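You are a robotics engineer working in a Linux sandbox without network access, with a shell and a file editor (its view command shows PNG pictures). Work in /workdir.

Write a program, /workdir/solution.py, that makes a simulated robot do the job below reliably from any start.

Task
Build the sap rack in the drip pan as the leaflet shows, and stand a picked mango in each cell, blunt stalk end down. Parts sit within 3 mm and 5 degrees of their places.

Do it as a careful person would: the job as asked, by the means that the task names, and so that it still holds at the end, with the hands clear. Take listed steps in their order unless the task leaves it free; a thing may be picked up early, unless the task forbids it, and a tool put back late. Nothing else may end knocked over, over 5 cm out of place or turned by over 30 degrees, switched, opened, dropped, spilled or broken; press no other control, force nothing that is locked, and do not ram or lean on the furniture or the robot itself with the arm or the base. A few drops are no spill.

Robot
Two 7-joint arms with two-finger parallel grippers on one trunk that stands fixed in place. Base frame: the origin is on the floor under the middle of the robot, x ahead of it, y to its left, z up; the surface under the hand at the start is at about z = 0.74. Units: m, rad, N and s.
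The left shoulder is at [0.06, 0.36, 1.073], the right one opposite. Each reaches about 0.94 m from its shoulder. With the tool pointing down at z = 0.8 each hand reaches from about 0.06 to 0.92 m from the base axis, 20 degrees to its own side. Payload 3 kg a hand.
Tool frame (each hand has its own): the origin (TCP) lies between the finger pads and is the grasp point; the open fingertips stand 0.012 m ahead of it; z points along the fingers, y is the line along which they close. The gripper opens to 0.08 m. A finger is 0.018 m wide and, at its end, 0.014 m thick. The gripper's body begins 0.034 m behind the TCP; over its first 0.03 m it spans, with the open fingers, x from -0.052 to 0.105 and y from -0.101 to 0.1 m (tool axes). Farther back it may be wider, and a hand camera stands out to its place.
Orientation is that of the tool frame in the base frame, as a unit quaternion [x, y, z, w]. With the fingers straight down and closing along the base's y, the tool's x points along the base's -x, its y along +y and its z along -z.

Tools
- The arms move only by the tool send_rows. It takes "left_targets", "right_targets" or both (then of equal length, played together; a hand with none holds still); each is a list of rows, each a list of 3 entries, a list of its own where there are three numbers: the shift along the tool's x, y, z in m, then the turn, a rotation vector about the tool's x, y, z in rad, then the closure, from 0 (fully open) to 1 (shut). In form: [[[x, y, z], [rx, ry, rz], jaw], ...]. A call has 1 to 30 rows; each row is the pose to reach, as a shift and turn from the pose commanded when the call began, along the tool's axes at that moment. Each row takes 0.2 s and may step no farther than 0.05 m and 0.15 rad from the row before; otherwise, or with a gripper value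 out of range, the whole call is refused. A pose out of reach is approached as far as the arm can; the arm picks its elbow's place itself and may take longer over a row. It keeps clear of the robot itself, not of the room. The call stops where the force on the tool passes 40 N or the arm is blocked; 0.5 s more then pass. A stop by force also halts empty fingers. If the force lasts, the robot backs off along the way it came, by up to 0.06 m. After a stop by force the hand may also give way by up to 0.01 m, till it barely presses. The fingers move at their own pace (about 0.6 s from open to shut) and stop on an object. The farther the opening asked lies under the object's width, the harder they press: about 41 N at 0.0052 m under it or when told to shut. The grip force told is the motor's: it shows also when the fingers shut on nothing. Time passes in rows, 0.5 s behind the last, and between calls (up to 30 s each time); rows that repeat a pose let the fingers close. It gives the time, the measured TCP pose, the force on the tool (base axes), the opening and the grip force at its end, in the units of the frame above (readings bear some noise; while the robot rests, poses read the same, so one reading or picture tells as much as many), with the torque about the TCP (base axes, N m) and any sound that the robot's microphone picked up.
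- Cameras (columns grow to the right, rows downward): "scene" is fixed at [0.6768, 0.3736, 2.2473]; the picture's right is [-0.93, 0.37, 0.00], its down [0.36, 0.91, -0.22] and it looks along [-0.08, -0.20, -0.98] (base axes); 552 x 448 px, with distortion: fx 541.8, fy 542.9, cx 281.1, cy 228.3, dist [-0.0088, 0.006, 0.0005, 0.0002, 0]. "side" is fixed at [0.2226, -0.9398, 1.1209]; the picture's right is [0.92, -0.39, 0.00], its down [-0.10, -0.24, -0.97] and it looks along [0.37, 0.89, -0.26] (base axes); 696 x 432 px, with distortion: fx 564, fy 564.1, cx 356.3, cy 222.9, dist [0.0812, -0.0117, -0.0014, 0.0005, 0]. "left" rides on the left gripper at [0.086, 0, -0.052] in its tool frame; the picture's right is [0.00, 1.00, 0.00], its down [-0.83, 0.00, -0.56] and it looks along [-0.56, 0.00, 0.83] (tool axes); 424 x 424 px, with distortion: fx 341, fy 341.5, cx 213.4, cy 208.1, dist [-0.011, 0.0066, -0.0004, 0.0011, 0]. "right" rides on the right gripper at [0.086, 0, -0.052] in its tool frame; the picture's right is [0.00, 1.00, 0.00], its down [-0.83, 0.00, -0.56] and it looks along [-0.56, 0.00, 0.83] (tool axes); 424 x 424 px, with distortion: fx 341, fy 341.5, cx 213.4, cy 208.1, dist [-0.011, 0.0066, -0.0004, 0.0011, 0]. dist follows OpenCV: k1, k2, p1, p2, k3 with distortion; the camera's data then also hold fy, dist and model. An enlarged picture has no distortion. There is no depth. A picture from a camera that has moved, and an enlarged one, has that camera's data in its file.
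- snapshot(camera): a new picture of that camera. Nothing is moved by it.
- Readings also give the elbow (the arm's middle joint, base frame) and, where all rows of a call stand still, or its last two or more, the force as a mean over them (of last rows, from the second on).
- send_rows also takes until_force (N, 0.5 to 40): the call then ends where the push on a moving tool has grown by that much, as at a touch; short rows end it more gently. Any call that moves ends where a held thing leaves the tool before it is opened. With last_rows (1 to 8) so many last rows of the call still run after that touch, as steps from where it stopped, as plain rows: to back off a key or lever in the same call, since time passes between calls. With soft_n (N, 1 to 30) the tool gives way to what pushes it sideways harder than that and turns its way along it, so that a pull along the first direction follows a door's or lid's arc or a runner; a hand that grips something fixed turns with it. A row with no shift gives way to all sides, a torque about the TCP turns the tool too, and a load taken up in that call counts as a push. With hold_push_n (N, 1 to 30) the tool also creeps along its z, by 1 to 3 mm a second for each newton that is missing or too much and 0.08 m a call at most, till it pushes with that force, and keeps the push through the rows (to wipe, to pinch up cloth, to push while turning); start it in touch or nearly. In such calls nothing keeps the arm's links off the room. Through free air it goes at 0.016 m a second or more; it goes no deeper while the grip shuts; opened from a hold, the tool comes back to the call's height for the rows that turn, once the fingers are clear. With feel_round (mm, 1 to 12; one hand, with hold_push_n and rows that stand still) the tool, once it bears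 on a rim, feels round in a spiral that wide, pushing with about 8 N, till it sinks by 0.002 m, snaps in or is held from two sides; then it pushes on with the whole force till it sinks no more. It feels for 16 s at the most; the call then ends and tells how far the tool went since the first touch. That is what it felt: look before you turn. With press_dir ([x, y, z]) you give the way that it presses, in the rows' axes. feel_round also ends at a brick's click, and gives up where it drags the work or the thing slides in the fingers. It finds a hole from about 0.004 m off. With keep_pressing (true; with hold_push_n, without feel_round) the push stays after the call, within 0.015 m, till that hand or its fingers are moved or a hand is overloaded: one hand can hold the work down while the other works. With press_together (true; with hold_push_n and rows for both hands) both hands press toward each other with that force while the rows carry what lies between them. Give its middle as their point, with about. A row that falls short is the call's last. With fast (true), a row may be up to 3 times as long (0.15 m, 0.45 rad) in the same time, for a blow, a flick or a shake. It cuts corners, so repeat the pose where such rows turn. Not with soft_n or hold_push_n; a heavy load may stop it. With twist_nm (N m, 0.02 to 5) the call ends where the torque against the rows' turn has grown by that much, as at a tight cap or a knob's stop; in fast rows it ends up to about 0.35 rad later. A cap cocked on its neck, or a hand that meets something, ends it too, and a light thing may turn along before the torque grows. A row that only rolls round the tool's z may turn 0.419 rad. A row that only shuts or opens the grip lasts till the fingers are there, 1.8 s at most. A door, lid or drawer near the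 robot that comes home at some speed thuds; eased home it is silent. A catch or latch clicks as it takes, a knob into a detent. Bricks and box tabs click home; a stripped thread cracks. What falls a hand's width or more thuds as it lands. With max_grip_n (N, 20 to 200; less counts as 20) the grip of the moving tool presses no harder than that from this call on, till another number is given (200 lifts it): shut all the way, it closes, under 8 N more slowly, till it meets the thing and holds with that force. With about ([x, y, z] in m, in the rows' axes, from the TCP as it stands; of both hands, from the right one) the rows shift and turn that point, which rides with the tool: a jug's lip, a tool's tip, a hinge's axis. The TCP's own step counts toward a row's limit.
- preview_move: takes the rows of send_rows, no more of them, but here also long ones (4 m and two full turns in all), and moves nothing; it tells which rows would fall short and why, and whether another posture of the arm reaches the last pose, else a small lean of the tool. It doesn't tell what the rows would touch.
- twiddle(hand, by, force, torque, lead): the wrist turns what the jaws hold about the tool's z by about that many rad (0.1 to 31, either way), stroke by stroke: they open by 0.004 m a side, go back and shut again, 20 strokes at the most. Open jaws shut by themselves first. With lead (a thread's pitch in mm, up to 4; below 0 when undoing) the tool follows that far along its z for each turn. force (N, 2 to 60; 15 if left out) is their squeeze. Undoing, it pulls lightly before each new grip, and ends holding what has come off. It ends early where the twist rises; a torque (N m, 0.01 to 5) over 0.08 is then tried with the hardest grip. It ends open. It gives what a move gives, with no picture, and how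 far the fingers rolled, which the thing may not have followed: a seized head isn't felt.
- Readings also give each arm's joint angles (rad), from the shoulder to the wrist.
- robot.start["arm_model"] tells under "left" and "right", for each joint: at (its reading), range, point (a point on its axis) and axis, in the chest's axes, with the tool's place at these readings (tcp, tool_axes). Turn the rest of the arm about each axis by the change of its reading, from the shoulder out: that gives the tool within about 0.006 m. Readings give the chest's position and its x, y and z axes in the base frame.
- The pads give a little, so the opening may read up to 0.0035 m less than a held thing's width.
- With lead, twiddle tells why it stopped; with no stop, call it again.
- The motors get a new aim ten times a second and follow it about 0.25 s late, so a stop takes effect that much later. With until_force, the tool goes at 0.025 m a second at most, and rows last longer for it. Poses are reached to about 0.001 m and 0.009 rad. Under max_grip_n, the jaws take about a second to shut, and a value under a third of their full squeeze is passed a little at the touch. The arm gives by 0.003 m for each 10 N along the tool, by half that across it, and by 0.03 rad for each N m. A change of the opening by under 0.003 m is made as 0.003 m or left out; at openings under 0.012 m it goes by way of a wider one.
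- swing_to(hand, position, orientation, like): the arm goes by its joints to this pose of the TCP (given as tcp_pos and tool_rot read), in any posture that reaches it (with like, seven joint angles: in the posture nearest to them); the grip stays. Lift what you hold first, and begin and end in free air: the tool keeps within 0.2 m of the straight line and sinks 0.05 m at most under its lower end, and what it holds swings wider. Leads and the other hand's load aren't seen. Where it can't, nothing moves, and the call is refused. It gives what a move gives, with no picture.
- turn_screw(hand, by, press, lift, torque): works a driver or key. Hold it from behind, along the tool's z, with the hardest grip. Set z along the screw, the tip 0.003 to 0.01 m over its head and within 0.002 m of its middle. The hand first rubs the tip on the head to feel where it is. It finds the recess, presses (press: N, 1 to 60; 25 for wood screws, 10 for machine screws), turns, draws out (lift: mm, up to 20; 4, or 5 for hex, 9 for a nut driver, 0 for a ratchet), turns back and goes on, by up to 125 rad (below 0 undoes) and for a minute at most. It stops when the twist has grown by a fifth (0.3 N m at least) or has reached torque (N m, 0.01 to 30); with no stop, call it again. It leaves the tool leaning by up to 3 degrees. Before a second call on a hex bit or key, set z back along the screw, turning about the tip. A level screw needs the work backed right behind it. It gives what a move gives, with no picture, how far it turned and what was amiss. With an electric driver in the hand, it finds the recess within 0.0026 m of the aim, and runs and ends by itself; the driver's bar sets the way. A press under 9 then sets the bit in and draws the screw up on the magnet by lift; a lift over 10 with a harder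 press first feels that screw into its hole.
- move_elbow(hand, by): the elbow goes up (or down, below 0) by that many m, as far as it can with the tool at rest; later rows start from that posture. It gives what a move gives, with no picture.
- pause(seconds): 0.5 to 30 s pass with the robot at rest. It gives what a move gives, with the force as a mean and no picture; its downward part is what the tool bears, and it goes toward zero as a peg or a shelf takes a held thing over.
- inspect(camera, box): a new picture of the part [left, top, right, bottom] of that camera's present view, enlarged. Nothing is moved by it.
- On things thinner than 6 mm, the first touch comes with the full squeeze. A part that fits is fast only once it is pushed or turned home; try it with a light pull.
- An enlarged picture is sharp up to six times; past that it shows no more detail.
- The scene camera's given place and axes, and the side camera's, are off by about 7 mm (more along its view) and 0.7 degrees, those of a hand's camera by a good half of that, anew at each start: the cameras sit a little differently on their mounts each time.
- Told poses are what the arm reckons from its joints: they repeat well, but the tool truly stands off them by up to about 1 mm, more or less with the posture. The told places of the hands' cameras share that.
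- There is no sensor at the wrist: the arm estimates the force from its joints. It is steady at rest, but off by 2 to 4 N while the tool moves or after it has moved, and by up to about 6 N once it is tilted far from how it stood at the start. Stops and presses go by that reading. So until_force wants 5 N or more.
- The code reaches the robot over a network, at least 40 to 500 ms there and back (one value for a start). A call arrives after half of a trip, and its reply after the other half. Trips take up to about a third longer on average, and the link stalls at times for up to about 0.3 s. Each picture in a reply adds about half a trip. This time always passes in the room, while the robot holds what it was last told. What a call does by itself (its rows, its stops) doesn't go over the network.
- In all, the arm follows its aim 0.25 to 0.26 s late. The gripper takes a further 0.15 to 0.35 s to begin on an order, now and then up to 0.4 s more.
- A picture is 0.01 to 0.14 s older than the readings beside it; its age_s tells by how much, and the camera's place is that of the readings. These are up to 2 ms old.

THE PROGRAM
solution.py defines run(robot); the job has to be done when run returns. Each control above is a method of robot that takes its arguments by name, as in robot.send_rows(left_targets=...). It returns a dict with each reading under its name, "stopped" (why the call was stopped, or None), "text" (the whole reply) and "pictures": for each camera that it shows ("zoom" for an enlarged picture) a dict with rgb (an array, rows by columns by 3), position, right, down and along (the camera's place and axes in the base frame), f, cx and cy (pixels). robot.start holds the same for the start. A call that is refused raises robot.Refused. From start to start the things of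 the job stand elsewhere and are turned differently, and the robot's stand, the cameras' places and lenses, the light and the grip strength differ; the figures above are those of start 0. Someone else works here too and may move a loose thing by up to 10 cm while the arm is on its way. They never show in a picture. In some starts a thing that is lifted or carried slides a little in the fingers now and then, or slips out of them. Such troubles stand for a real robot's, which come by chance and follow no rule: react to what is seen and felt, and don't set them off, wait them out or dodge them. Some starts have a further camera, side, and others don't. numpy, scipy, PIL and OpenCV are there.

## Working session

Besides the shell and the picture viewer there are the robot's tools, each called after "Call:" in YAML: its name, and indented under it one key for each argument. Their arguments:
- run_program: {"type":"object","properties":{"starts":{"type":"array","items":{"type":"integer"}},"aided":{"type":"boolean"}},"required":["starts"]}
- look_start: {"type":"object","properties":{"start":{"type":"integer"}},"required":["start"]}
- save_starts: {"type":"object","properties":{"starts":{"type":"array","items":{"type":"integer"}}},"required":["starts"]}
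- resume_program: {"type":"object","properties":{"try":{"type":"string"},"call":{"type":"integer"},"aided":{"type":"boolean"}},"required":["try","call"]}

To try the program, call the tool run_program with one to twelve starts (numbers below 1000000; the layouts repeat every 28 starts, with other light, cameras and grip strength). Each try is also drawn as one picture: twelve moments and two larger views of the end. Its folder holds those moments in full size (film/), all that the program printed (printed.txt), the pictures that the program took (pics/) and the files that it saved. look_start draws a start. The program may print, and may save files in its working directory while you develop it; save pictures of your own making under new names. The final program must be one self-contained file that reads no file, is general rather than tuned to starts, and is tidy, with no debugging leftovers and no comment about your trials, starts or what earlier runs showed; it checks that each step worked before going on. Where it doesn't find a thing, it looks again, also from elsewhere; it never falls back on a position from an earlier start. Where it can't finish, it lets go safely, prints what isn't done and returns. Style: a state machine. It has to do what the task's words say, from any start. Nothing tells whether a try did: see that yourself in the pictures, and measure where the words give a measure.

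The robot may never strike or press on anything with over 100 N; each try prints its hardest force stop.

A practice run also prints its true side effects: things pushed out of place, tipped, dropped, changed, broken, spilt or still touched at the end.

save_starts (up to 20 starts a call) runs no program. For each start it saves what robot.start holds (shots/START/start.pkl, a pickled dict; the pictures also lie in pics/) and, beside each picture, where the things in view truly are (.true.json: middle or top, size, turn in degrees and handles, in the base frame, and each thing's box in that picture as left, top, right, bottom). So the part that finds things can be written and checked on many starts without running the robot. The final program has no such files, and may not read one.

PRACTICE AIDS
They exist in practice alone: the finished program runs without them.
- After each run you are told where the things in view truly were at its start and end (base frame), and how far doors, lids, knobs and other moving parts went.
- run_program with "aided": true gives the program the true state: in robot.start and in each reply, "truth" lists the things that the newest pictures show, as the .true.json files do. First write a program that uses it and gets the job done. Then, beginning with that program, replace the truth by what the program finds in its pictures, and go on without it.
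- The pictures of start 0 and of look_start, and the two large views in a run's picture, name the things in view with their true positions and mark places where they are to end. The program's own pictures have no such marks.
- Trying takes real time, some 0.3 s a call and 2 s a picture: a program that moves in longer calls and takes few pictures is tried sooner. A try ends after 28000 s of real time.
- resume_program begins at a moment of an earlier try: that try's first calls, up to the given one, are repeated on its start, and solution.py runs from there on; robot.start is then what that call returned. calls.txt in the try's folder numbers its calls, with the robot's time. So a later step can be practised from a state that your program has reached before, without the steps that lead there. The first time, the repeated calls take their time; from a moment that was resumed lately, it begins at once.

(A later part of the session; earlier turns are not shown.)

```bash
cd /workdir && wc -l src/*.py && cat build.sh && cat src/a_head.py src/b_shapes.py
```

```text
   97 src/a_head.py
  275 src/b_shapes.py
  332 src/c_vision.py
  219 src/d_arm.py
  226 src/e_room.py
  293 src/f_job.py
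 1442 total
#!/bin/bash
# ./build.sh [debug]
cd /workdir
cat src/[a-z]_*.py > dev/lib.py
if [ "$1" = debug ]; then cat src/[a-z]_*.py dev/debug.py > solution.py; else cat src/[a-z]_*.py > solution.py; fi
cat src/[a-z]_*.py dev/debug.py > dev/libd.py
python3 -c "import ast;ast.parse(open('solution.py').read())"
"""Build the sap rack in the drip pan and stand a mango in each cell, stalk end down.

The hand cameras measure everything by fitting edge models of the parts to their
pictures. A state machine (Job) takes the parts in the leaflet's order: end plates,
bearer rods, side rails, dividers, mangoes.

Lengths are in metres, except in the drawings of the parts, which are in millimetres.
A pose is a 4 x 4 matrix.
"""
from dataclasses import dataclass, replace
from enum import Enum, auto
from itertools import product

import cv2
import numpy as np
from scipy.interpolate import CubicSpline
from scipy.optimize import linear_sum_assignment
from scipy.spatial.transform import Rotation

MM = 1e-3
DEG = np.pi / 180
TABLE = 0.74
UP = np.array([0.0, 0.0, 1.0])


# ---------------------------------------------------------------- poses

def pose(rotation=np.eye(3), position=(0, 0, 0)):
    result = np.eye(4)
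    result[:3, :3], result[:3, 3] = rotation, position
    return result


def shift(x=0.0, y=0.0, z=0.0):
    return pose(position=(x, y, z))


def turn(x=0.0, y=0.0, z=0.0):
    return pose(Rotation.from_rotvec([x, y, z]).as_matrix())


def level(x, y, z, yaw):
    return shift(x, y, z) @ turn(z=yaw)


def spun(frame, angle):
    """The pose turned about the vertical through its origin."""
    return pose((turn(z=angle) @ frame)[:3, :3], frame[:3, 3])


def inverse(frame):
    return pose(frame[:3, :3].T, -frame[:3, :3].T @ frame[:3, 3])


def from_vector(vector):
    """The pose of a shift and a rotation vector."""
    return shift(*vector[:3]) @ turn(*vector[3:])


def to_vector(frame):
    return np.r_[frame[:3, 3], Rotation.from_matrix(frame[:3, :3]).as_rotvec()]


def gap(first, second):
    """Distance and angle between two poses."""
    vector = to_vector(inverse(first) @ second)
    return np.linalg.norm(vector[:3]), np.linalg.norm(vector[3:])


def apply(frame, points):
    return np.asarray(points) @ frame[:3, :3].T + frame[:3, 3]


def heading(frame):
    return np.arctan2(frame[1, 0], frame[0, 0])


def unit(vectors):
    return vectors / np.maximum(np.linalg.norm(vectors, axis=-1, keepdims=True), 1e-12)


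def ramp(values, zero, one):
    return np.clip((values - zero) / (one - zero), 0, 1)


def grid(*axes):
    return np.array(list(product(*axes)), float)


def span(half, step):
    return np.arange(-round(half / step), round(half / step) + 1) * step


POINT_DOWN = turn(y=np.pi)
HALF_TURN = turn(z=np.pi)


# ---------------------------------------------------------------- drawings of the parts

class Shape:
    """Points on the edges of a one-coloured thing, and the blocks that hide what is behind it.

    A sample is a point, the edge's direction and the normals on both its sides. One
    without a direction lies on a smooth surface and shows only on the outline.
    """

    def __init__(self, colour, samples, blocks=()):
        samples = np.array(samples, float).reshape(-1, 4, 3)
        self.colour = colour
        self.points, self.along = samples[:, 0] * MM, samples[:, 1]
        self.normals = samples[:, 2:]
        self.smooth = ~self.along.any(axis=1)
        self.blocks = np.array(blocks, float).reshape(-1, 3, 2) * MM

    def facing(self, eye):
        """Points, directions, outward normals and outline flags of the edges turned to the eye."""
        sight = unit(eye - self.points)
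        front = np.einsum("nkj,nj->nk", self.normals, sight) > 0
        outline = front[:, 0] != front[:, 1]
        keep = outline | (front[:, 0] & ~self.smooth)
        outward = self.normals[keep].sum(axis=1)
        along = np.where(self.smooth[keep, None], unit(np.cross(outward, sight[keep])),
                         self.along[keep])
        return self.points[keep], along, outward, outline[keep]


def edge(start, end, first, second):
    start, end = np.array(start, float), np.array(end, float)
    count = int(np.clip(round(np.linalg.norm(end - start) / 2.5), 1, 50))
    return [(start + (end - start) * (i + 0.5) / count, unit(end - start), first, second)
            for i in range(count)]


def prism(profile, near, far):
    """Edge samples of an anticlockwise x-z profile drawn out along y."""
    corners = np.array(profile, float)
    sides = unit(np.roll(corners, -1, axis=0) - corners)
    normals = [(dz, 0, -dx) for dx, dz in sides]
    samples = []
    for i, ((x, z), (x2, z2)) in enumerate(zip(corners, np.roll(corners, -1, axis=0))):
        samples += edge((x, near, z), (x2, near, z2), normals[i], (0, -1, 0))
        samples += edge((x, far, z), (x2, far, z2), normals[i], (0, 1, 0))
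        if sides[i - 1, 0] * sides[i, 1] > sides[i - 1, 1] * sides[i, 0]:
            samples += edge((x, near, z), (x, far, z), normals[i], normals[i - 1])
    return samples


def block_edges(x0, x1, y0, y1, z0, z1):
    return prism([(x0, z0), (x1, z0), (x1, z1), (x0, z1)], y0, y1)


def lathe(stations, radii, centres=0.0, flatness=1.0, around=32):
    """Smooth samples of a body of elliptic sections along x."""
    angle = np.linspace(0, 2 * np.pi, around, endpoint=False)
    stations, radii, centres = (np.broadcast_to(v, np.shape(stations))[:, None]
                                for v in (stations, radii, centres))
    skin = np.stack([stations + 0 * angle, centres + radii * np.cos(angle),
                     flatness * radii * np.sin(angle)], axis=-1)
    normal = unit(np.cross(np.roll(skin, -1, 1) - np.roll(skin, 1, 1), np.gradient(skin, axis=0)))
    pairs = [(skin, np.roll(skin, 1, 1), normal, np.roll(normal, 1, 1)),
             (skin[1:], skin[:-1], normal[1:], normal[:-1])]
    return [sample for a, b, first, second in pairs
            for sample in np.stack([(a + b) / 2, 0 * a, first, second], axis=2).reshape(-1, 4, 3)]


def slotted(colour, half, height, top=(), bottom=()):
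    """A 5 mm plate with chamfered slots (place, width, depth); the origin is under its middle."""
    profile, cuts = [(-half, 0)], []
    for x, width, depth in sorted(bottom):
        a, b = x - width / 2, x + width / 2
        profile += [(a - 2, 0), (a, 2), (a, depth), (b, depth), (b, 2), (b + 2, 0)]
        cuts.append((a, b, depth, height))
    profile += [(half, 0), (half, height)]
    for x, width, depth in sorted(top, reverse=True):
        a, b, foot = x - width / 2, x + width / 2, height - depth
        profile += [(b + 2, height), (b, height - 2), (b, foot),
                    (a, foot), (a, height - 2), (a - 2, height)]
        cuts.append((a, b, 0, foot))
    profile.append((-half, height))
    blocks, x = [], -half
    for a, b, z0, z1 in sorted(cuts):
        blocks += [(x, a, -2.5, 2.5, 0, height), (a, b, -2.5, 2.5, z0, z1)]
        x = b
    blocks.append((x, half, -2.5, 2.5, 0, height))
    return Shape(colour, prism(profile, -2.5, 2.5), blocks)


def rod_shape():
    samples = lathe(np.linspace(-140, 140, 57), 3.85, around=24)
    for side in (-1, 1):
        samples += lathe(np.array([143.5, 145.5])[::side] * side, 7, around=24)
        for x, face in ((142.5, -1), (146.5, 1)):
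            for angle in np.linspace(0, 2 * np.pi, 36, endpoint=False):
                c, s = np.cos(angle), np.sin(angle)
                samples.append(((side * x, 7 * c, 7 * s), (0, -s, c), (0, c, s), (side * face, 0, 0)))
    return Shape("steel", samples, [(-146, 146, -2.9, 2.9, -2.9, 2.9),
                                   (-146.5, -142.5, -5, 5, -5, 5), (142.5, 146.5, -5, 5, -5, 5)])


def mango_shape(squash=1.0):
    """A mango; its x points to the stalk, and a grip squashes it along y."""
    widths = [0, 6.1, 12.1, 17.6, 22.1, 25.4, 27.3, 28.1, 27.3, 24.0, 17.8, 9.5, 0]
    angle = np.linspace(0.04, np.pi - 0.04, 48)
    stations = -59.1 * np.cos(angle)
    radii = CubicSpline(np.linspace(0, np.pi, len(widths)), widths)(angle)
    centres = np.polyval([-1.62, 2.19, -6.03, 0, 1.5], stations / 55)
    return Shape("green", lathe(stations, squash * radii, squash * centres, 0.862 / squash, around=40),
                 [(-48, 52, -14, 6, -8, 8), (-28, 42, -17, 17, -13, 13), (-8, 28, -22, 24, -9, 9),
                  (-8, 28, -10, 12, -20, 20)])


def pan_shapes():
    samples, blocks = [], []
    for x in (-138, 138):
        samples += prism([(x + 2.9, 3), (x + 10, 3), (x + 10, 26), (x + 4.9, 26), (x + 2.9, 24)], -53, 53)
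        samples += prism([(x - 10, 3), (x - 2.9, 3), (x - 2.9, 24), (x - 4.9, 26), (x - 10, 26)], -53, 53)
        stops = [(x - 10, x + 10, 53, 58.7, 3, 21.5), (x - 10, x + 10, -58.7, -53, 3, 21.5)]
        samples += [sample for stop in stops for sample in block_edges(*stop)]
        blocks += stops + [(x + 2.9, x + 10, -53, 53, 3, 26), (x - 10, x - 2.9, -53, 53, 3, 26)]
    sockets = Shape("dark", [s for s in samples if s[0][2] > 8], blocks)
    walls = [(-164.7, 164.7, 63.4, 65.8, 0, 16), (-164.7, 164.7, -65.8, -63.4, 0, 16),
             (162.3, 164.7, -65.8, 65.8, 0, 16), (-164.7, -162.3, -65.8, 65.8, 0, 16)]
    rim = [s for wall in walls for s in block_edges(*wall) if s[0][2] == 16]
    return [sockets, Shape("grey", rim, walls)]


def finger_shape(opening):
    """The black pads as the hand's camera sees them, in the tool frame."""
    to_camera = np.array([1, 0, -0.6])
    samples, blocks = [], []
    for side in (-1, 1):
        y = opening / MM / 2
        for start, end, outward in (((8.7, 8.5, 9.18), (8.55, 2.2, 9.16), (1, 0, 1)),
                                    ((-8, 6.6, -6.5), (-8, 1.2, -6.5), (-1, 0, -1)),
                                    ((8.7, 9.47, 7), (8.67, 9.38, -4), (0, 1, 0))):
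            a, b = ((np.add(p, (0, y, 0))) * (1, side, 1) for p in (start, end))
            samples += [(a + (b - a) * f, unit(b - a), 9 * to_camera,
                         np.multiply(outward, (1, side, 1)) - 9 * to_camera)
                        for f in np.linspace(0, 1, 12)]
        blocks += [(-9.5, 9.5, *sorted((side * y, side * (y + 15.5))), -7.5, 11.5),
                   (-11, 11, *sorted((side * (y + 7), side * (y + 27))), -36, -7)]
    return Shape("dark", samples), Shape("dark", [], blocks)


def slab(x0, x1, y0, y1, z0, z1, frame=np.eye(4), rounding=0.0):
    """An obstacle: the frame of its middle, its half sizes and a radius all round."""
    low, high = np.array([x0, y0, z0]) * MM, np.array([x1, y1, z1]) * MM
    return frame @ shift(*(low + high) / 2), (high - low) / 2, rounding * MM


def ball(x, y, z, radius):
    return slab(x, x, y, y, z, z, rounding=radius)


@dataclass(eq=False)
class Kind:
    """What is known of a sort of thing, in its own frame."""
    name: str
    pieces: list                # (shape, pose) for the cameras
    slabs: list                 # its bulk, for keeping clear of it
    seats: list = ()            # its places in the pan's frame
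    entry: float = 0.0          # the height over its seat at which it first meets the rack
    grip_height: float = 0.0    # where the fingers take it
    thickness: float = 5 * MM
    squeeze: float = 45         # the grip that it bears, in newtons

    @property
    def corners(self):
        return np.concatenate([apply(frame, grid(*[(-h - radius, h + radius) for h in half]))
                               for frame, half, radius in self.slabs])

    @property
    def balls(self):
        """Centres and radii of balls that fill it."""
        rows = []
        for frame, half, radius in self.slabs:
            steps = [np.linspace(-h, h, int(2 * h / 0.025) + 2) if h > 0.008 else [0] for h in half]
            rows += [(*p, radius + half.min()) for p in apply(frame, grid(*steps))]
        return np.array(rows)


def whole(*shapes):
    return [(shape, np.eye(4)) for shape in shapes]


FLOOR = 5 * MM
RACK_TOP = FLOOR + 95 * MM
CELL = 69 * MM
LEAFLET_LEAN = turn(x=-36 * DEG)

PLATE = Kind("end plate",
             whole(slotted("pale", 52, 95, top=[(-34.5, 6, 18), (-17, 9, 60), (17, 9, 60), (34.5, 6, 18)])),
             [slab(-52, 52, -2.5, 2.5, 0, 95)],
             [level(x * CELL, 0, FLOOR, 90 * DEG) for x in (-2, 2)],
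             entry=23 * MM, grip_height=84 * MM)
ROD = Kind("bearer rod", whole(rod_shape()), [slab(-142.5, 142.5, 0, 0, 0, 0, rounding=4)],
           [shift(0, y * MM, FLOOR + 39 * MM) for y in (-17, 17)],
           entry=62 * MM, grip_height=2.5 * MM, thickness=8 * MM)
RAIL = Kind("side rail",
            whole(slotted("blue", 152, 36, top=[(x, 6, 18) for x in (-69, 0, 69)],
                          bottom=[(-138, 6, 18), (138, 6, 18)])),
            [slab(-152, 152, -2.5, 2.5, 0, 36)],
            [shift(0, y * CELL, RACK_TOP - 36 * MM) for y in (-0.5, 0.5)],
            entry=36 * MM, grip_height=28 * MM)
DIVIDER = Kind("cell divider", whole(slotted("orange", 52, 36, bottom=[(-34.5, 6, 18), (34.5, 6, 18)])),
               [slab(-52, 52, -2.5, 2.5, 0, 36)],
               [level(x * CELL, 0, RACK_TOP - 36 * MM, 90 * DEG) for x in (-1, 0, 1)],
               entry=36 * MM, grip_height=28 * MM)
MANGO = Kind("mango", whole(mango_shape()),
             [ball(-46, -5, 0, 13.5), ball(-31, -1, 0, 20), ball(-12, 1, 0, 24.5),
              ball(10, 1.5, 0, 27), ball(31, 0, 0, 26)],
             [shift(x * CELL, 0, FLOOR + 94 * MM) @ turn(y=90 * DEG) for x in (-1.5, -0.5, 0.5, 1.5)],
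             entry=68 * MM, thickness=47 * MM, squeeze=20)
GRIPPED_MANGO = replace(MANGO, pieces=whole(mango_shape(squash=0.91)))
PAN = Kind("drip pan", whole(*pan_shapes()),
           [slab(-165, 165, -66, 66, 0, 16), slab(128, 148, -59, 59, 0, 26), slab(-148, -128, -59, 59, 0, 26)])
STAND = Kind("plate stand", [], [slab(-35, 35, -105, 105, 0, 8), slab(-28, -12, -105, 105, 0, 20),
                                 slab(12, 28, -105, 105, 0, 20)])
REST = Kind("rail rest", [], [slab(-116, -100, -82, 82, 0, 22), slab(100, 116, -82, 82, 0, 22),
                              slab(-116, 116, -11, 11, 0, 8)])
LEAFLET = Kind("leaflet",
               [(Shape("pale", [s for s in block_edges(-210, 210, 0, 1, 0, 328) if s[0][2] < 120]),
                 LEAFLET_LEAN)],
               [slab(-210, 210, 0, 200, 0, 328, LEAFLET_LEAN), slab(-1500, 1500, 215, 500, 0, 1500)])

PITCH = 42 * MM
STORES = {STAND: [(kind, shift(0, (i - 2) * PITCH, 8 * MM))
                  for i, kind in enumerate([PLATE] * 2 + [DIVIDER] * 3)],
          REST: [(kind, shift(0, (i - 1.5) * PITCH, 21 * MM if kind is ROD else 8 * MM))
                 for i, kind in enumerate([ROD] * 2 + [RAIL] * 2)]}
LEAFLET_ORDER = [PLATE, ROD, RAIL, DIVIDER, MANGO]


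def lying_mango(x, y, yaw, flipped):
    return level(x, y, TABLE + 23.5 * MM, yaw) @ turn(y=-6.2 * DEG) @ turn(x=np.pi * flipped)


class Body:
    """A thing in the room. Its pose is told in the frame of its base: a body, an arm or none."""

    def __init__(self, kind, frame, base=None):
        self.kind, self.frame, self.base = kind, frame, base
        self.riders = []
        self.seat = None

    def rebase(self, base):
        place = self.pose
        if self.base is not None:
            self.base.riders.remove(self)
        self.base = base
        if base is not None:
            base.riders.append(self)
        self.pose = place

    @property
    def pose(self):
        return self.frame if self.base is None else self.base.pose @ self.frame

    @pose.setter
    def pose(self, place):
        self.frame = place if self.base is None else inverse(self.base.pose) @ place

    def pieces(self, without=()):
        """Its shapes and those of the bodies that ride on it, in its own frame."""
        return self.kind.pieces + [(shape, rider.frame @ local) for rider in self.riders
                                   if rider not in without for shape, local in rider.kind.pieces]

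    @property
    def corners(self):
        return np.concatenate([apply(body.pose, body.kind.corners) for body in [self] + self.riders])
```

```bash
cd /workdir && cat src/d_arm.py
```

```text
# ---------------------------------------------------------------- arms

class Chain:
    """An arm's kinematics, for many postures at once."""
    EASY = np.array([0, 0.2, 0, 2.0, 0, 0.9, -0.785])
    STRAIN = np.array([0.3, 0.3, 1.0, 0.1, 0.3, 0.1, 0.05])
    SEEDS = np.array([[swivel, 0.3, 0, 2.0, wrist, 0.9, roll] for roll in (-2.9, -0.8, 1.3)
                      for swivel, wrist in ((0, 0), (0.6, -1.2), (0.6, 1.2))])

    def __init__(self, model, chest):
        self.home = np.array(model["at"])
        self.low, self.high = np.array(model["range"]).T
        self.axes, self.points = unit(np.array(model["axis"])), np.array(model["point"]) + chest
        self.tool = pose(Rotation.from_matrix(np.array(model["tool_axes"]).T).as_matrix(),
                         np.array(model["tcp"]) + chest)

    def forward(self, joints):
        """Tool poses, and the joints' axes and places."""
        frames = np.tile(np.eye(4), (len(joints), 1, 1))
        axes, points = [], []
        for axis, point, angle in zip(self.axes, self.points, (joints - self.home).T):
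            axes.append(frames[:, :3, :3] @ axis)
            points.append(frames[:, :3, :3] @ point + frames[:, :3, 3])
            skew, angle = np.cross(np.eye(3), axis), angle[:, None, None]
            frames[:, :3, :3] @= np.eye(3) + np.sin(angle) * skew + (1 - np.cos(angle)) * (skew @ skew)
            frames[:, :3, 3] = points[-1] - frames[:, :3, :3] @ point
        return frames @ self.tool, np.stack(axes, axis=1), np.stack(points, axis=1)

    def follow(self, targets, joints, steps=12, ease=0.0):
        """Postures that reach the targets from those given, and their costs (inf: out of reach)."""
        for step in range(steps + 1):
            tools, axes, points = self.forward(joints)
            twist = Rotation.from_matrix(targets[:, :3, :3] @ tools[:, :3, :3].transpose(0, 2, 1))
            error = np.c_[targets[:, :3, 3] - tools[:, :3, 3], 0.3 * twist.as_rotvec()]
            if step == steps:
                break
            slopes = np.concatenate([np.cross(axes, tools[:, None, :3, 3] - points), 0.3 * axes], axis=2)
            drift = self.STRAIN * (self.EASY - joints) + 3 * (
                np.maximum(self.low + 0.4 - joints, 0) - np.maximum(joints - self.high + 0.4, 0))
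            drift *= ease * (step < steps - 6)
            rest = error - (drift[:, None] @ slopes)[:, 0]
            change = drift + (slopes @ np.linalg.solve(
                slopes.transpose(0, 2, 1) @ slopes + 3e-4 * np.eye(6), rest[..., None]))[..., 0]
            change /= np.maximum(1, abs(change).max(axis=1, keepdims=True) / 0.4)
            joints = np.clip(joints + change, self.low, self.high)
        room = np.minimum(joints - self.low, self.high - joints).min(axis=1)
        cost = ((self.STRAIN * (joints - self.EASY) ** 2).sum(axis=1)
                + 15 * np.maximum(0.35 - room, 0) + 8 * np.maximum(0.9 - joints[:, 3], 0))
        return joints, np.where((np.linalg.norm(error, axis=1) < MM) & (room > 0.08), cost, np.inf)

    def solve(self, targets):
        """The easiest posture for each target, and its cost."""
        count, rows = len(self.SEEDS), np.arange(len(targets))
        joints, cost = self.follow(np.repeat(targets, count, axis=0),
                                   np.tile(self.SEEDS, (len(targets), 1)), steps=30, ease=0.3)
        best = rows * count + cost.reshape(-1, count).argmin(axis=1)
        return joints[best], cost[best]


def hand_balls(opening, side):
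    """Centres and radii of balls that fill the hand and the wrist, in the tool frame."""
    half = opening / MM / 2
    rows = [(0, y, z, 20.5) for y in np.linspace(-82, 82, 13) for z in (-53, -70, -88)]
    rows += [(x, y, -41, 7) for x in (-11, 11) for y in np.linspace(-91, 91, 15)]
    rows += [(-44, y, z, 10) for y in (-9, 9) for z in (-52, -72)]
    rows += [(92, y, -63, 19.5) for y in (-3, 3)] + [(x, 0, 0.4 * x - 105, 7) for x in (35, 50, 65)]
    rows += [(0, 0, z, 46) for z in (-140, -175, -210, -245)]
    rows += [(-45, 45 * side, -130, 28), (-62, 62 * side, -125, 24),
             (0, -70 * side, -120, 18), (0, -95 * side, -105, 18)]
    for finger in (-1, 1):
        rows += [(x, finger * (half + 7.5), z, 7.5) for x in (-3.5, 3.5) for z in (4.5, -3)]
        rows += [(0, finger * (half + 14), -13, 9), (0, finger * (half + 18), -25, 9.5)]
    return np.array(rows) * MM


def distances(centres, radii, slabs):
    """For each set of balls, the least distance to the table and the slabs."""
    least = (centres[..., 2] - radii).min(axis=-1) - TABLE
    for frame, half, rounding in slabs:
        outside = abs(apply(inverse(frame), centres)) - half
        apart = np.linalg.norm(np.maximum(outside, 0), axis=-1) + np.minimum(outside.max(axis=-1), 0)
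        least = np.minimum(least, (apart - radii).min(axis=-1) - rounding)
    return least


class Setback(Exception):
    """A step did not work out."""


class Arm:
    """One arm with its gripper and camera. `link` holds the robot and its latest readings."""
    MOUNT = shift(0.086, 0, -0.052) @ turn(y=-34.2 * DEG) @ turn(z=90 * DEG)
    WIDE = 0.08

    def __init__(self, link, name):
        self.link, self.name = link, name
        self.side = 1 if name == "left" else -1
        start = link.robot.start
        self.chain = Chain(start["arm_model"][name], np.array(start["chest position"]))
        self.shoulder = self.chain.points[1]
        self.lens = start["pictures"][name]
        self.mount, self.cast = self.MOUNT, np.zeros(2)
        self.closure = 0.0
        self.riders = []

    def read(self, key):
        return np.array(self.link.readings[f"{self.name}_{key}"])

    @property
    def pose(self):
        return pose(Rotation.from_quat(self.read("tool_rot")).as_matrix(), self.read("tcp_pos"))

    @property
    def joints(self):
        return self.read("joint angles")

    @property
    def opening(self):
        return float(self.read("gripper_width"))

    def balls(self, joints, opening, load=()):
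        """Centres and radii of balls that fill the arm and its load, for each posture."""
        tools, axes, points = self.chain.forward(joints)
        carried = np.concatenate([hand_balls(opening, self.side), np.reshape(load, (-1, 4))])
        centres = np.einsum("nij,kj->nki", tools[:, :3, :3], carried[:, :3]) + tools[:, None, :3, 3]
        elbow, wrist, hinge = points[:, 3], points[:, 5], axes[:, 5]
        links = [elbow + (wrist - elbow) * f for f in np.linspace(0, 0.8, 6)]
        links += [wrist - self.side * hinge * across - (wrist - elbow) * back
                  for across, back in ((0, 0), (0.07, 0), (0.07, 0.2), (0.05, 0.4))]
        radii = np.r_[carried[:, 3], [0.075] * 3 + [0.06] * 3, [0.058] * 4]
        return np.concatenate([centres, np.stack(links, axis=1)], axis=1), radii

    def load(self):
        return [(*apply(body.frame, row[:3]), row[3]) for body in self.riders for row in body.kind.balls]

    def send(self, steps, **options):
        """Send shifts and turns as rows. Gives why they were stopped, or None."""
        rows = [[list(map(float, step[:3])), list(map(float, step[3:])), self.closure] for step in steps]
        return self.link.call("send_rows", **{f"{self.name}_targets": rows}, **options)["stopped"]

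    def line(self, target, step=0.025, **options):
        """Move the tool straight to the target. Gives why it was stopped, or None."""
        while True:
            way = to_vector(inverse(self.pose) @ target)
            count = int(max(np.linalg.norm(way[:3]) / step, np.linalg.norm(way[3:]) / 0.1)) + 1
            stopped = self.send([way * i / count for i in range(1, min(count, 30) + 1)], **options)
            if stopped or count <= 30:
                return stopped

    def glide(self, target, step=0.025, **options):
        """Move straight through free air. A first stop at a light touch may be noise in the force."""
        for _ in range(2 if options else 1):
            stopped = self.line(target, step, **options)
            if gap(self.pose, target)[0] < 3 * MM:
                return
        raise Setback(f"the {self.name} hand did not get to its goal: {stopped}")

    def settle(self, target):
        """Take up what is left of the way to a near target."""
        for _ in range(3):
            distance, angle = gap(self.pose, target)
            if distance < 0.35 * MM and angle < 0.2 * DEG:
                break
            self.glide(target, 0.01)

    def swing(self, joints):
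        tool = self.chain.forward(joints[None])[0][0]
        reply = self.link.call("swing_to", hand=self.name, position=tool[:3, 3].tolist(),
                               orientation=Rotation.from_matrix(tool[:3, :3]).as_quat().tolist(),
                               like=joints.tolist())
        if reply["stopped"]:
            raise Setback(f"the {self.name} arm was stopped: {reply['stopped']}")

    def set_opening(self, width, **options):
        self.closure = float(np.clip(1 - width / self.WIDE, 0, 1))
        self.send(np.zeros((2, 6)), **options)

    def holds(self, kind):
        """Whether the fingers are shut on a thing as thick as this."""
        return self.closure == 1 and abs(self.opening - kind.thickness) < 0.2 * kind.thickness + 1.5 * MM

    def aim(self, rotation, point, distance):
        """The tool pose with this orientation whose camera sees the point clear of the fingers."""
        seen_at = apply(self.mount, unit(np.array([0, -0.1, 1])) * distance)
        return pose(rotation[:3, :3], point - rotation[:3, :3] @ seen_at)

    def look(self, points=None, margin=0.012):
        """A picture of the whole view, or enlarged on the points."""
        size = np.array(self.lens["rgb"].shape[1::-1])
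        low, high = np.zeros(2), size
        if points is not None:
            local = apply(inverse(self.pose @ self.mount), points)
            depth = np.maximum(local[:, 2:], 0.03)
            pixels = local[:, :2] / depth * self.lens["f"] + (self.lens["cx"], self.lens["cy"])
            border = margin * self.lens["f"] / depth
            low, high = np.clip((pixels - border).min(0), 0, size), np.clip((pixels + border).max(0), 0, size)
        half = max((high - low).max(), size.max() / 5) / 2
        middle = np.clip((low + high) / 2, half, size - half)
        box = [int(round(v)) for v in (*(middle - half), *(middle + half))]
        reply = self.link.call("inspect", camera=self.name, box=box)
        return View(next(iter(reply["pictures"].values())), self)


class Link:
    """The robot and its latest readings."""

    def __init__(self, robot):
        self.robot, self.readings = robot, robot.start

    def call(self, control, **arguments):
        try:
            reply = getattr(self.robot, control)(**arguments)
        except self.robot.Refused as refusal:
            raise Setback(f"{control} was refused: {refusal}") from refusal
        if "left_tcp_pos" in reply:
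            self.readings = reply
        return reply
```

```bash
cd /workdir && cat src/e_room.py
```

```text
# ---------------------------------------------------------------- planning

HOVER = 0.13
AWKWARD = 7
NO_WAY = 50.0


@dataclass
class Goal:
    """Where a thing is to go: a pose on a base (None: the table), and which seat of the rack that is."""
    base: Body
    frame: np.ndarray
    seat: int = None
    cost: float = 0.0

    @property
    def pose(self):
        return self.frame if self.base is None else self.base.pose @ self.frame


@dataclass
class Plan:
    """An arm takes a thing by a grip (the tool's pose in the thing's frame) and brings it to a goal."""
    arm: Arm
    body: Body
    grip: np.ndarray
    goal: Goal
    over_thing: np.ndarray      # the postures above the two ends
    over_goal: np.ndarray
    cost: float


def grips(kind):
    """The ways to hold a sort of thing, each with a cost."""
    if kind is MANGO:
        return [(shift(x * MM, y * MM) @ turn(z=bend * DEG) @ turn(x=roll) @ turn(y=-lean * DEG)
                 @ POINT_DOWN @ turn(z=flip), abs(x + 22) / 5)
                for x, y, bend in ((-22, 0.4, 6), (-28, -0.4, 8)) for roll in (0, np.pi)
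                for lean, flip in ((48, np.pi), (38, np.pi), (26, np.pi), (10, np.pi), (20, 0), (5, 0))]
    leans = (0, -12, 12) if kind in (ROD, RAIL) else (0, -12, 12, -24, 24)
    return [(shift(z=kind.grip_height) @ turn(y=lean * DEG) @ POINT_DOWN @ turn(z=flip), abs(lean) / 8)
            for lean in leans for flip in (0, np.pi)]


def open_width(kind):
    """How far the fingers open to go round a thing."""
    return kind.thickness + (19 if kind is MANGO else 10) * MM


class Room:
    """The things on the table, and the ways of the arms among them."""

    def __init__(self, arms, bodies=()):
        self.arms, self.bodies = arms, list(bodies)

    def all(self, kind):
        return [body for body in self.bodies if body.kind is kind]

    @property
    def pan(self):
        return self.all(PAN)[0]

    def loose(self, kind):
        return [body for body in self.all(kind) if body.seat is None]

    def free_seats(self, kind):
        taken = [body.seat for body in self.all(kind)]
        return [seat for seat in range(len(kind.seats)) if seat not in taken]

    def seat_goals(self, kind, seats):
        turns = np.arange(0, 360, 15 if kind is MANGO else 180) * DEG
        return [Goal(self.pan, spun(kind.seats[seat], angle), seat) for seat in seats for angle in turns]

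    def slabs(self, without=None):
        return [(body.pose @ frame, half, rounding) for body in self.bodies
                if body is not without and not isinstance(body.base, Arm)
                for frame, half, rounding in body.kind.slabs]

    @staticmethod
    def rate(arm, tools, opening, slabs):
        """The cost of coming straight down to each tool pose (inf: no way), and the posture above it."""
        balls = hand_balls(opening, arm.side)
        centres = np.einsum("nij,kj->nki", tools[:, :3, :3], balls[:, :3]) + tools[:, None, :3, 3]
        wrists = tools[:, :3, 3] - 0.21 * tools[:, :3, 2]
        usable = np.linalg.norm(wrists - arm.shoulder, axis=1) < 0.83
        room = np.full(len(tools), 0.02)
        for rise in (0, 0.02, 0.05):
            room[usable] = np.minimum(room[usable], distances(centres[usable] + rise * UP, balls[:, 3], slabs))
            usable &= room > 0.5 * MM
        costs, postures = np.full(len(tools), np.inf), np.zeros((len(tools), 7))
        if usable.any():
            low, low_cost = arm.chain.solve(tools[usable])
            high, high_cost = arm.chain.follow(shift(z=HOVER) @ tools[usable], low)
            centres, radii = arm.balls(low, opening)
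            apart = distances(centres[:, len(balls):], radii[len(balls):], slabs)
            costs[usable] = (np.maximum(low_cost, high_cost) + 6 * ramp(room[usable], 6 * MM, 0) ** 2
                             + np.where(apart > 0.01, 4 * ramp(apart, 0.05, 0.01), np.inf))
            postures[usable] = high
        return costs, postures

    def plan(self, body, goals):
        """The easiest way to bring the thing to one of the goals, or None."""
        slabs, opening, best = self.slabs(without=body), open_width(body.kind), None
        held = isinstance(body.base, Arm)
        ways = [(inverse(body.frame), 0.0)] if held else grips(body.kind)
        for arm in [body.base] if held else self.arms:
            costs, over_thing = np.zeros(1), [None]
            if not held:
                costs, over_thing = self.rate(arm, body.pose @ np.array([g for g, _ in ways]), opening, slabs)
            pairs = [(i, goal) for i in np.flatnonzero(np.isfinite(costs)) for goal in goals]
            if not pairs:
                continue
            totals, over_goal = self.rate(arm, np.array([goal.pose @ ways[i][0] for i, goal in pairs]),
                                          opening - 6 * MM, slabs)
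            totals += [costs[i] + ways[i][1] + goal.cost for i, goal in pairs]
            k = totals.argmin()
            if totals[k] < (best.cost if best else np.inf):
                i, goal = pairs[k]
                best = Plan(arm, body, ways[i][0], goal, over_thing[i], over_goal[k], totals[k])
        return best

    def seat_order(self, kind):
        """The free seats, those first that the arm would have to reach over the others for."""
        middle = np.median([body.pose[:3, 3] for body in self.loose(kind)], axis=0)
        shoulder = min((arm.shoulder for arm in self.arms), key=lambda p: np.linalg.norm(p - middle))
        along = apply(inverse(self.pan.pose), shoulder)
        return sorted(self.free_seats(kind), key=lambda seat: kind.seats[seat][:2, 3] @ along[:2])

    def foreseen(self, kind, filled=()):
        """The room once the steps before this kind's are done and these of its seats are filled."""
        later = Room(self.arms, [b for b in self.bodies if b.kind not in LEAFLET_ORDER or b.seat is not None])
        for earlier in LEAFLET_ORDER[:LEAFLET_ORDER.index(kind)]:
            later.bodies += [Body(earlier, earlier.seats[seat], self.pan) for seat in self.free_seats(earlier)]
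        later.bodies += [Body(kind, kind.seats[seat], self.pan) for seat in filled]
        return later

    def cost_to_seat(self, body, seats, filled=()):
        plan = self.foreseen(body.kind, filled).plan(body, self.seat_goals(body.kind, seats))
        return plan.cost if plan else NO_WAY

    def next_move(self, kind):
        """Plan to fill the next seat, with a thing that the later seats can do without."""
        loose = self.loose(kind)
        loose = [body for body in loose if body.base in self.arms + [self.pan]] or loose
        seats = self.seat_order(kind)
        plans = [self.plan(body, self.seat_goals(kind, seats[:1])) for body in loose]
        if not any(plans):
            return next(filter(None, (self.detour(body, seats[:1]) for body in loose)), None)
        costs = [[plan.cost if plan else 10 * NO_WAY]
                 + [self.cost_to_seat(body, [seat], seats[:i]) for i, seat in enumerate(seats[:len(loose)]) if i]
                 for body, plan in zip(loose, plans)]
        return plans[linear_sum_assignment(np.transpose(costs))[1][0]]

    def spare_places(self, body):
        """The empty slots of its store or, for a mango, free spots on the table; the best come first."""
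        if body.kind is not MANGO:
            store = next(b for b in self.bodies if body.kind in dict(STORES.get(b.kind, ())))
            return [Goal(store, spun(frame, angle)) for kind, frame in STORES[store.kind] for angle in (0, np.pi)
                    if (kind is ROD) == (body.kind is ROD)
                    and all(gap(frame, other.frame)[0] > PITCH / 2 for other in store.riders)]
        spots = grid(np.arange(0.36, 0.77, 0.08), span(0.56, 0.08), [TABLE + 0.05])
        raised = [(shift(z=1) @ frame, half, rounding) for frame, half, rounding in self.slabs(without=body)]
        room = distances(spots[:, None] + UP, 0, raised)
        merit = np.minimum(room, 0.14) - 0.1 * np.linalg.norm(spots - body.pose[:3, 3], axis=1)
        return [Goal(None, lying_mango(x, y, np.arctan2(y - arm.shoulder[1], x), self.side_down(body)))
                for x, y, _ in spots[[i for i in np.argsort(-merit) if room[i] > 0.09][:15]] for arm in self.arms]

    @staticmethod
    def side_down(mango):
        """Whether the mango lies, or lay, on its other side."""
        return (mango.frame[2, 2] > 0) if isinstance(mango.base, Arm) else (mango.pose[2, 2] < 0)

    def detour(self, body, seats):
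        """Plan to put a thing down at a place from where it can be brought to one of the seats."""
        best, least = None, NO_WAY
        for goal in self.spare_places(body):
            plan = self.plan(body, [goal])
            cost = plan and plan.cost + self.cost_to_seat(Body(body.kind, goal.pose), seats)
            if plan and cost < least:
                best, least = plan, cost
                if cost < AWKWARD:
                    break
        return best

    def travel(self, arm, posture):
        """Swing the arm to a posture, over whatever stands in the way."""
        slabs, load = self.slabs(), arm.load()

        def room(postures):
            return distances(*arm.balls(postures, arm.opening, load), slabs).min()

        ends = np.array([arm.joints, posture])
        needed = min(0.03, room(ends) - 4 * MM)
        tools = arm.chain.forward(ends)[0]
        for rise, back in ((0, 0), (0.06, 0), (0.12, 0.04), (0.2, 0.1), (0.3, 0.2)):
            way = [ends[0], *arm.chain.follow(shift(-back, 0, rise) @ tools, ends)[0], ends[1]]
            legs = [(a, b) for a, b in zip(way, way[1:]) if abs(b - a).max() > 0.005]
            if all(room(np.linspace(a, b, 40)) > needed for a, b in legs):
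                for a, b in legs:
                    for stop in np.linspace(a, b, int(abs(b - a).max() / 1.5) + 2)[1:]:
                        arm.swing(stop)
                return
        raise Setback(f"the {arm.name} arm has no clear way")

    def visit(self, arm, tools):
        """Take the arm to the easiest of the tool poses. Gives whether any could be reached."""
        postures, costs = arm.chain.solve(np.array(tools))
        room = distances(*arm.balls(postures, arm.opening, arm.load()), self.slabs())
        costs += np.where(room > 0.03, 0.2 * abs(postures - arm.joints).max(axis=1), np.inf)
        if np.isfinite(costs.min()):
            self.travel(arm, postures[costs.argmin()])
        return np.isfinite(costs.min())

    def overlook(self, arm, body, distance):
        """Look down on a long thing so that it lies across the picture. Gives the view."""
        target = body.pose[:3, 3] + 0.06 * UP
        tools = [arm.aim(turn(z=heading(body.pose) + roll * DEG) @ POINT_DOWN, target, distance)
                 for roll in (-120, -90, -60, 60, 90, 120)]
        if not self.visit(arm, tools):
            raise Setback(f"the {arm.name} camera can't be brought over the {body.kind.name}")
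        return arm.look()

    def park(self, arm):
        self.visit(arm, [shift(0.3, arm.side * 0.55, TABLE + 0.4) @ POINT_DOWN])
```

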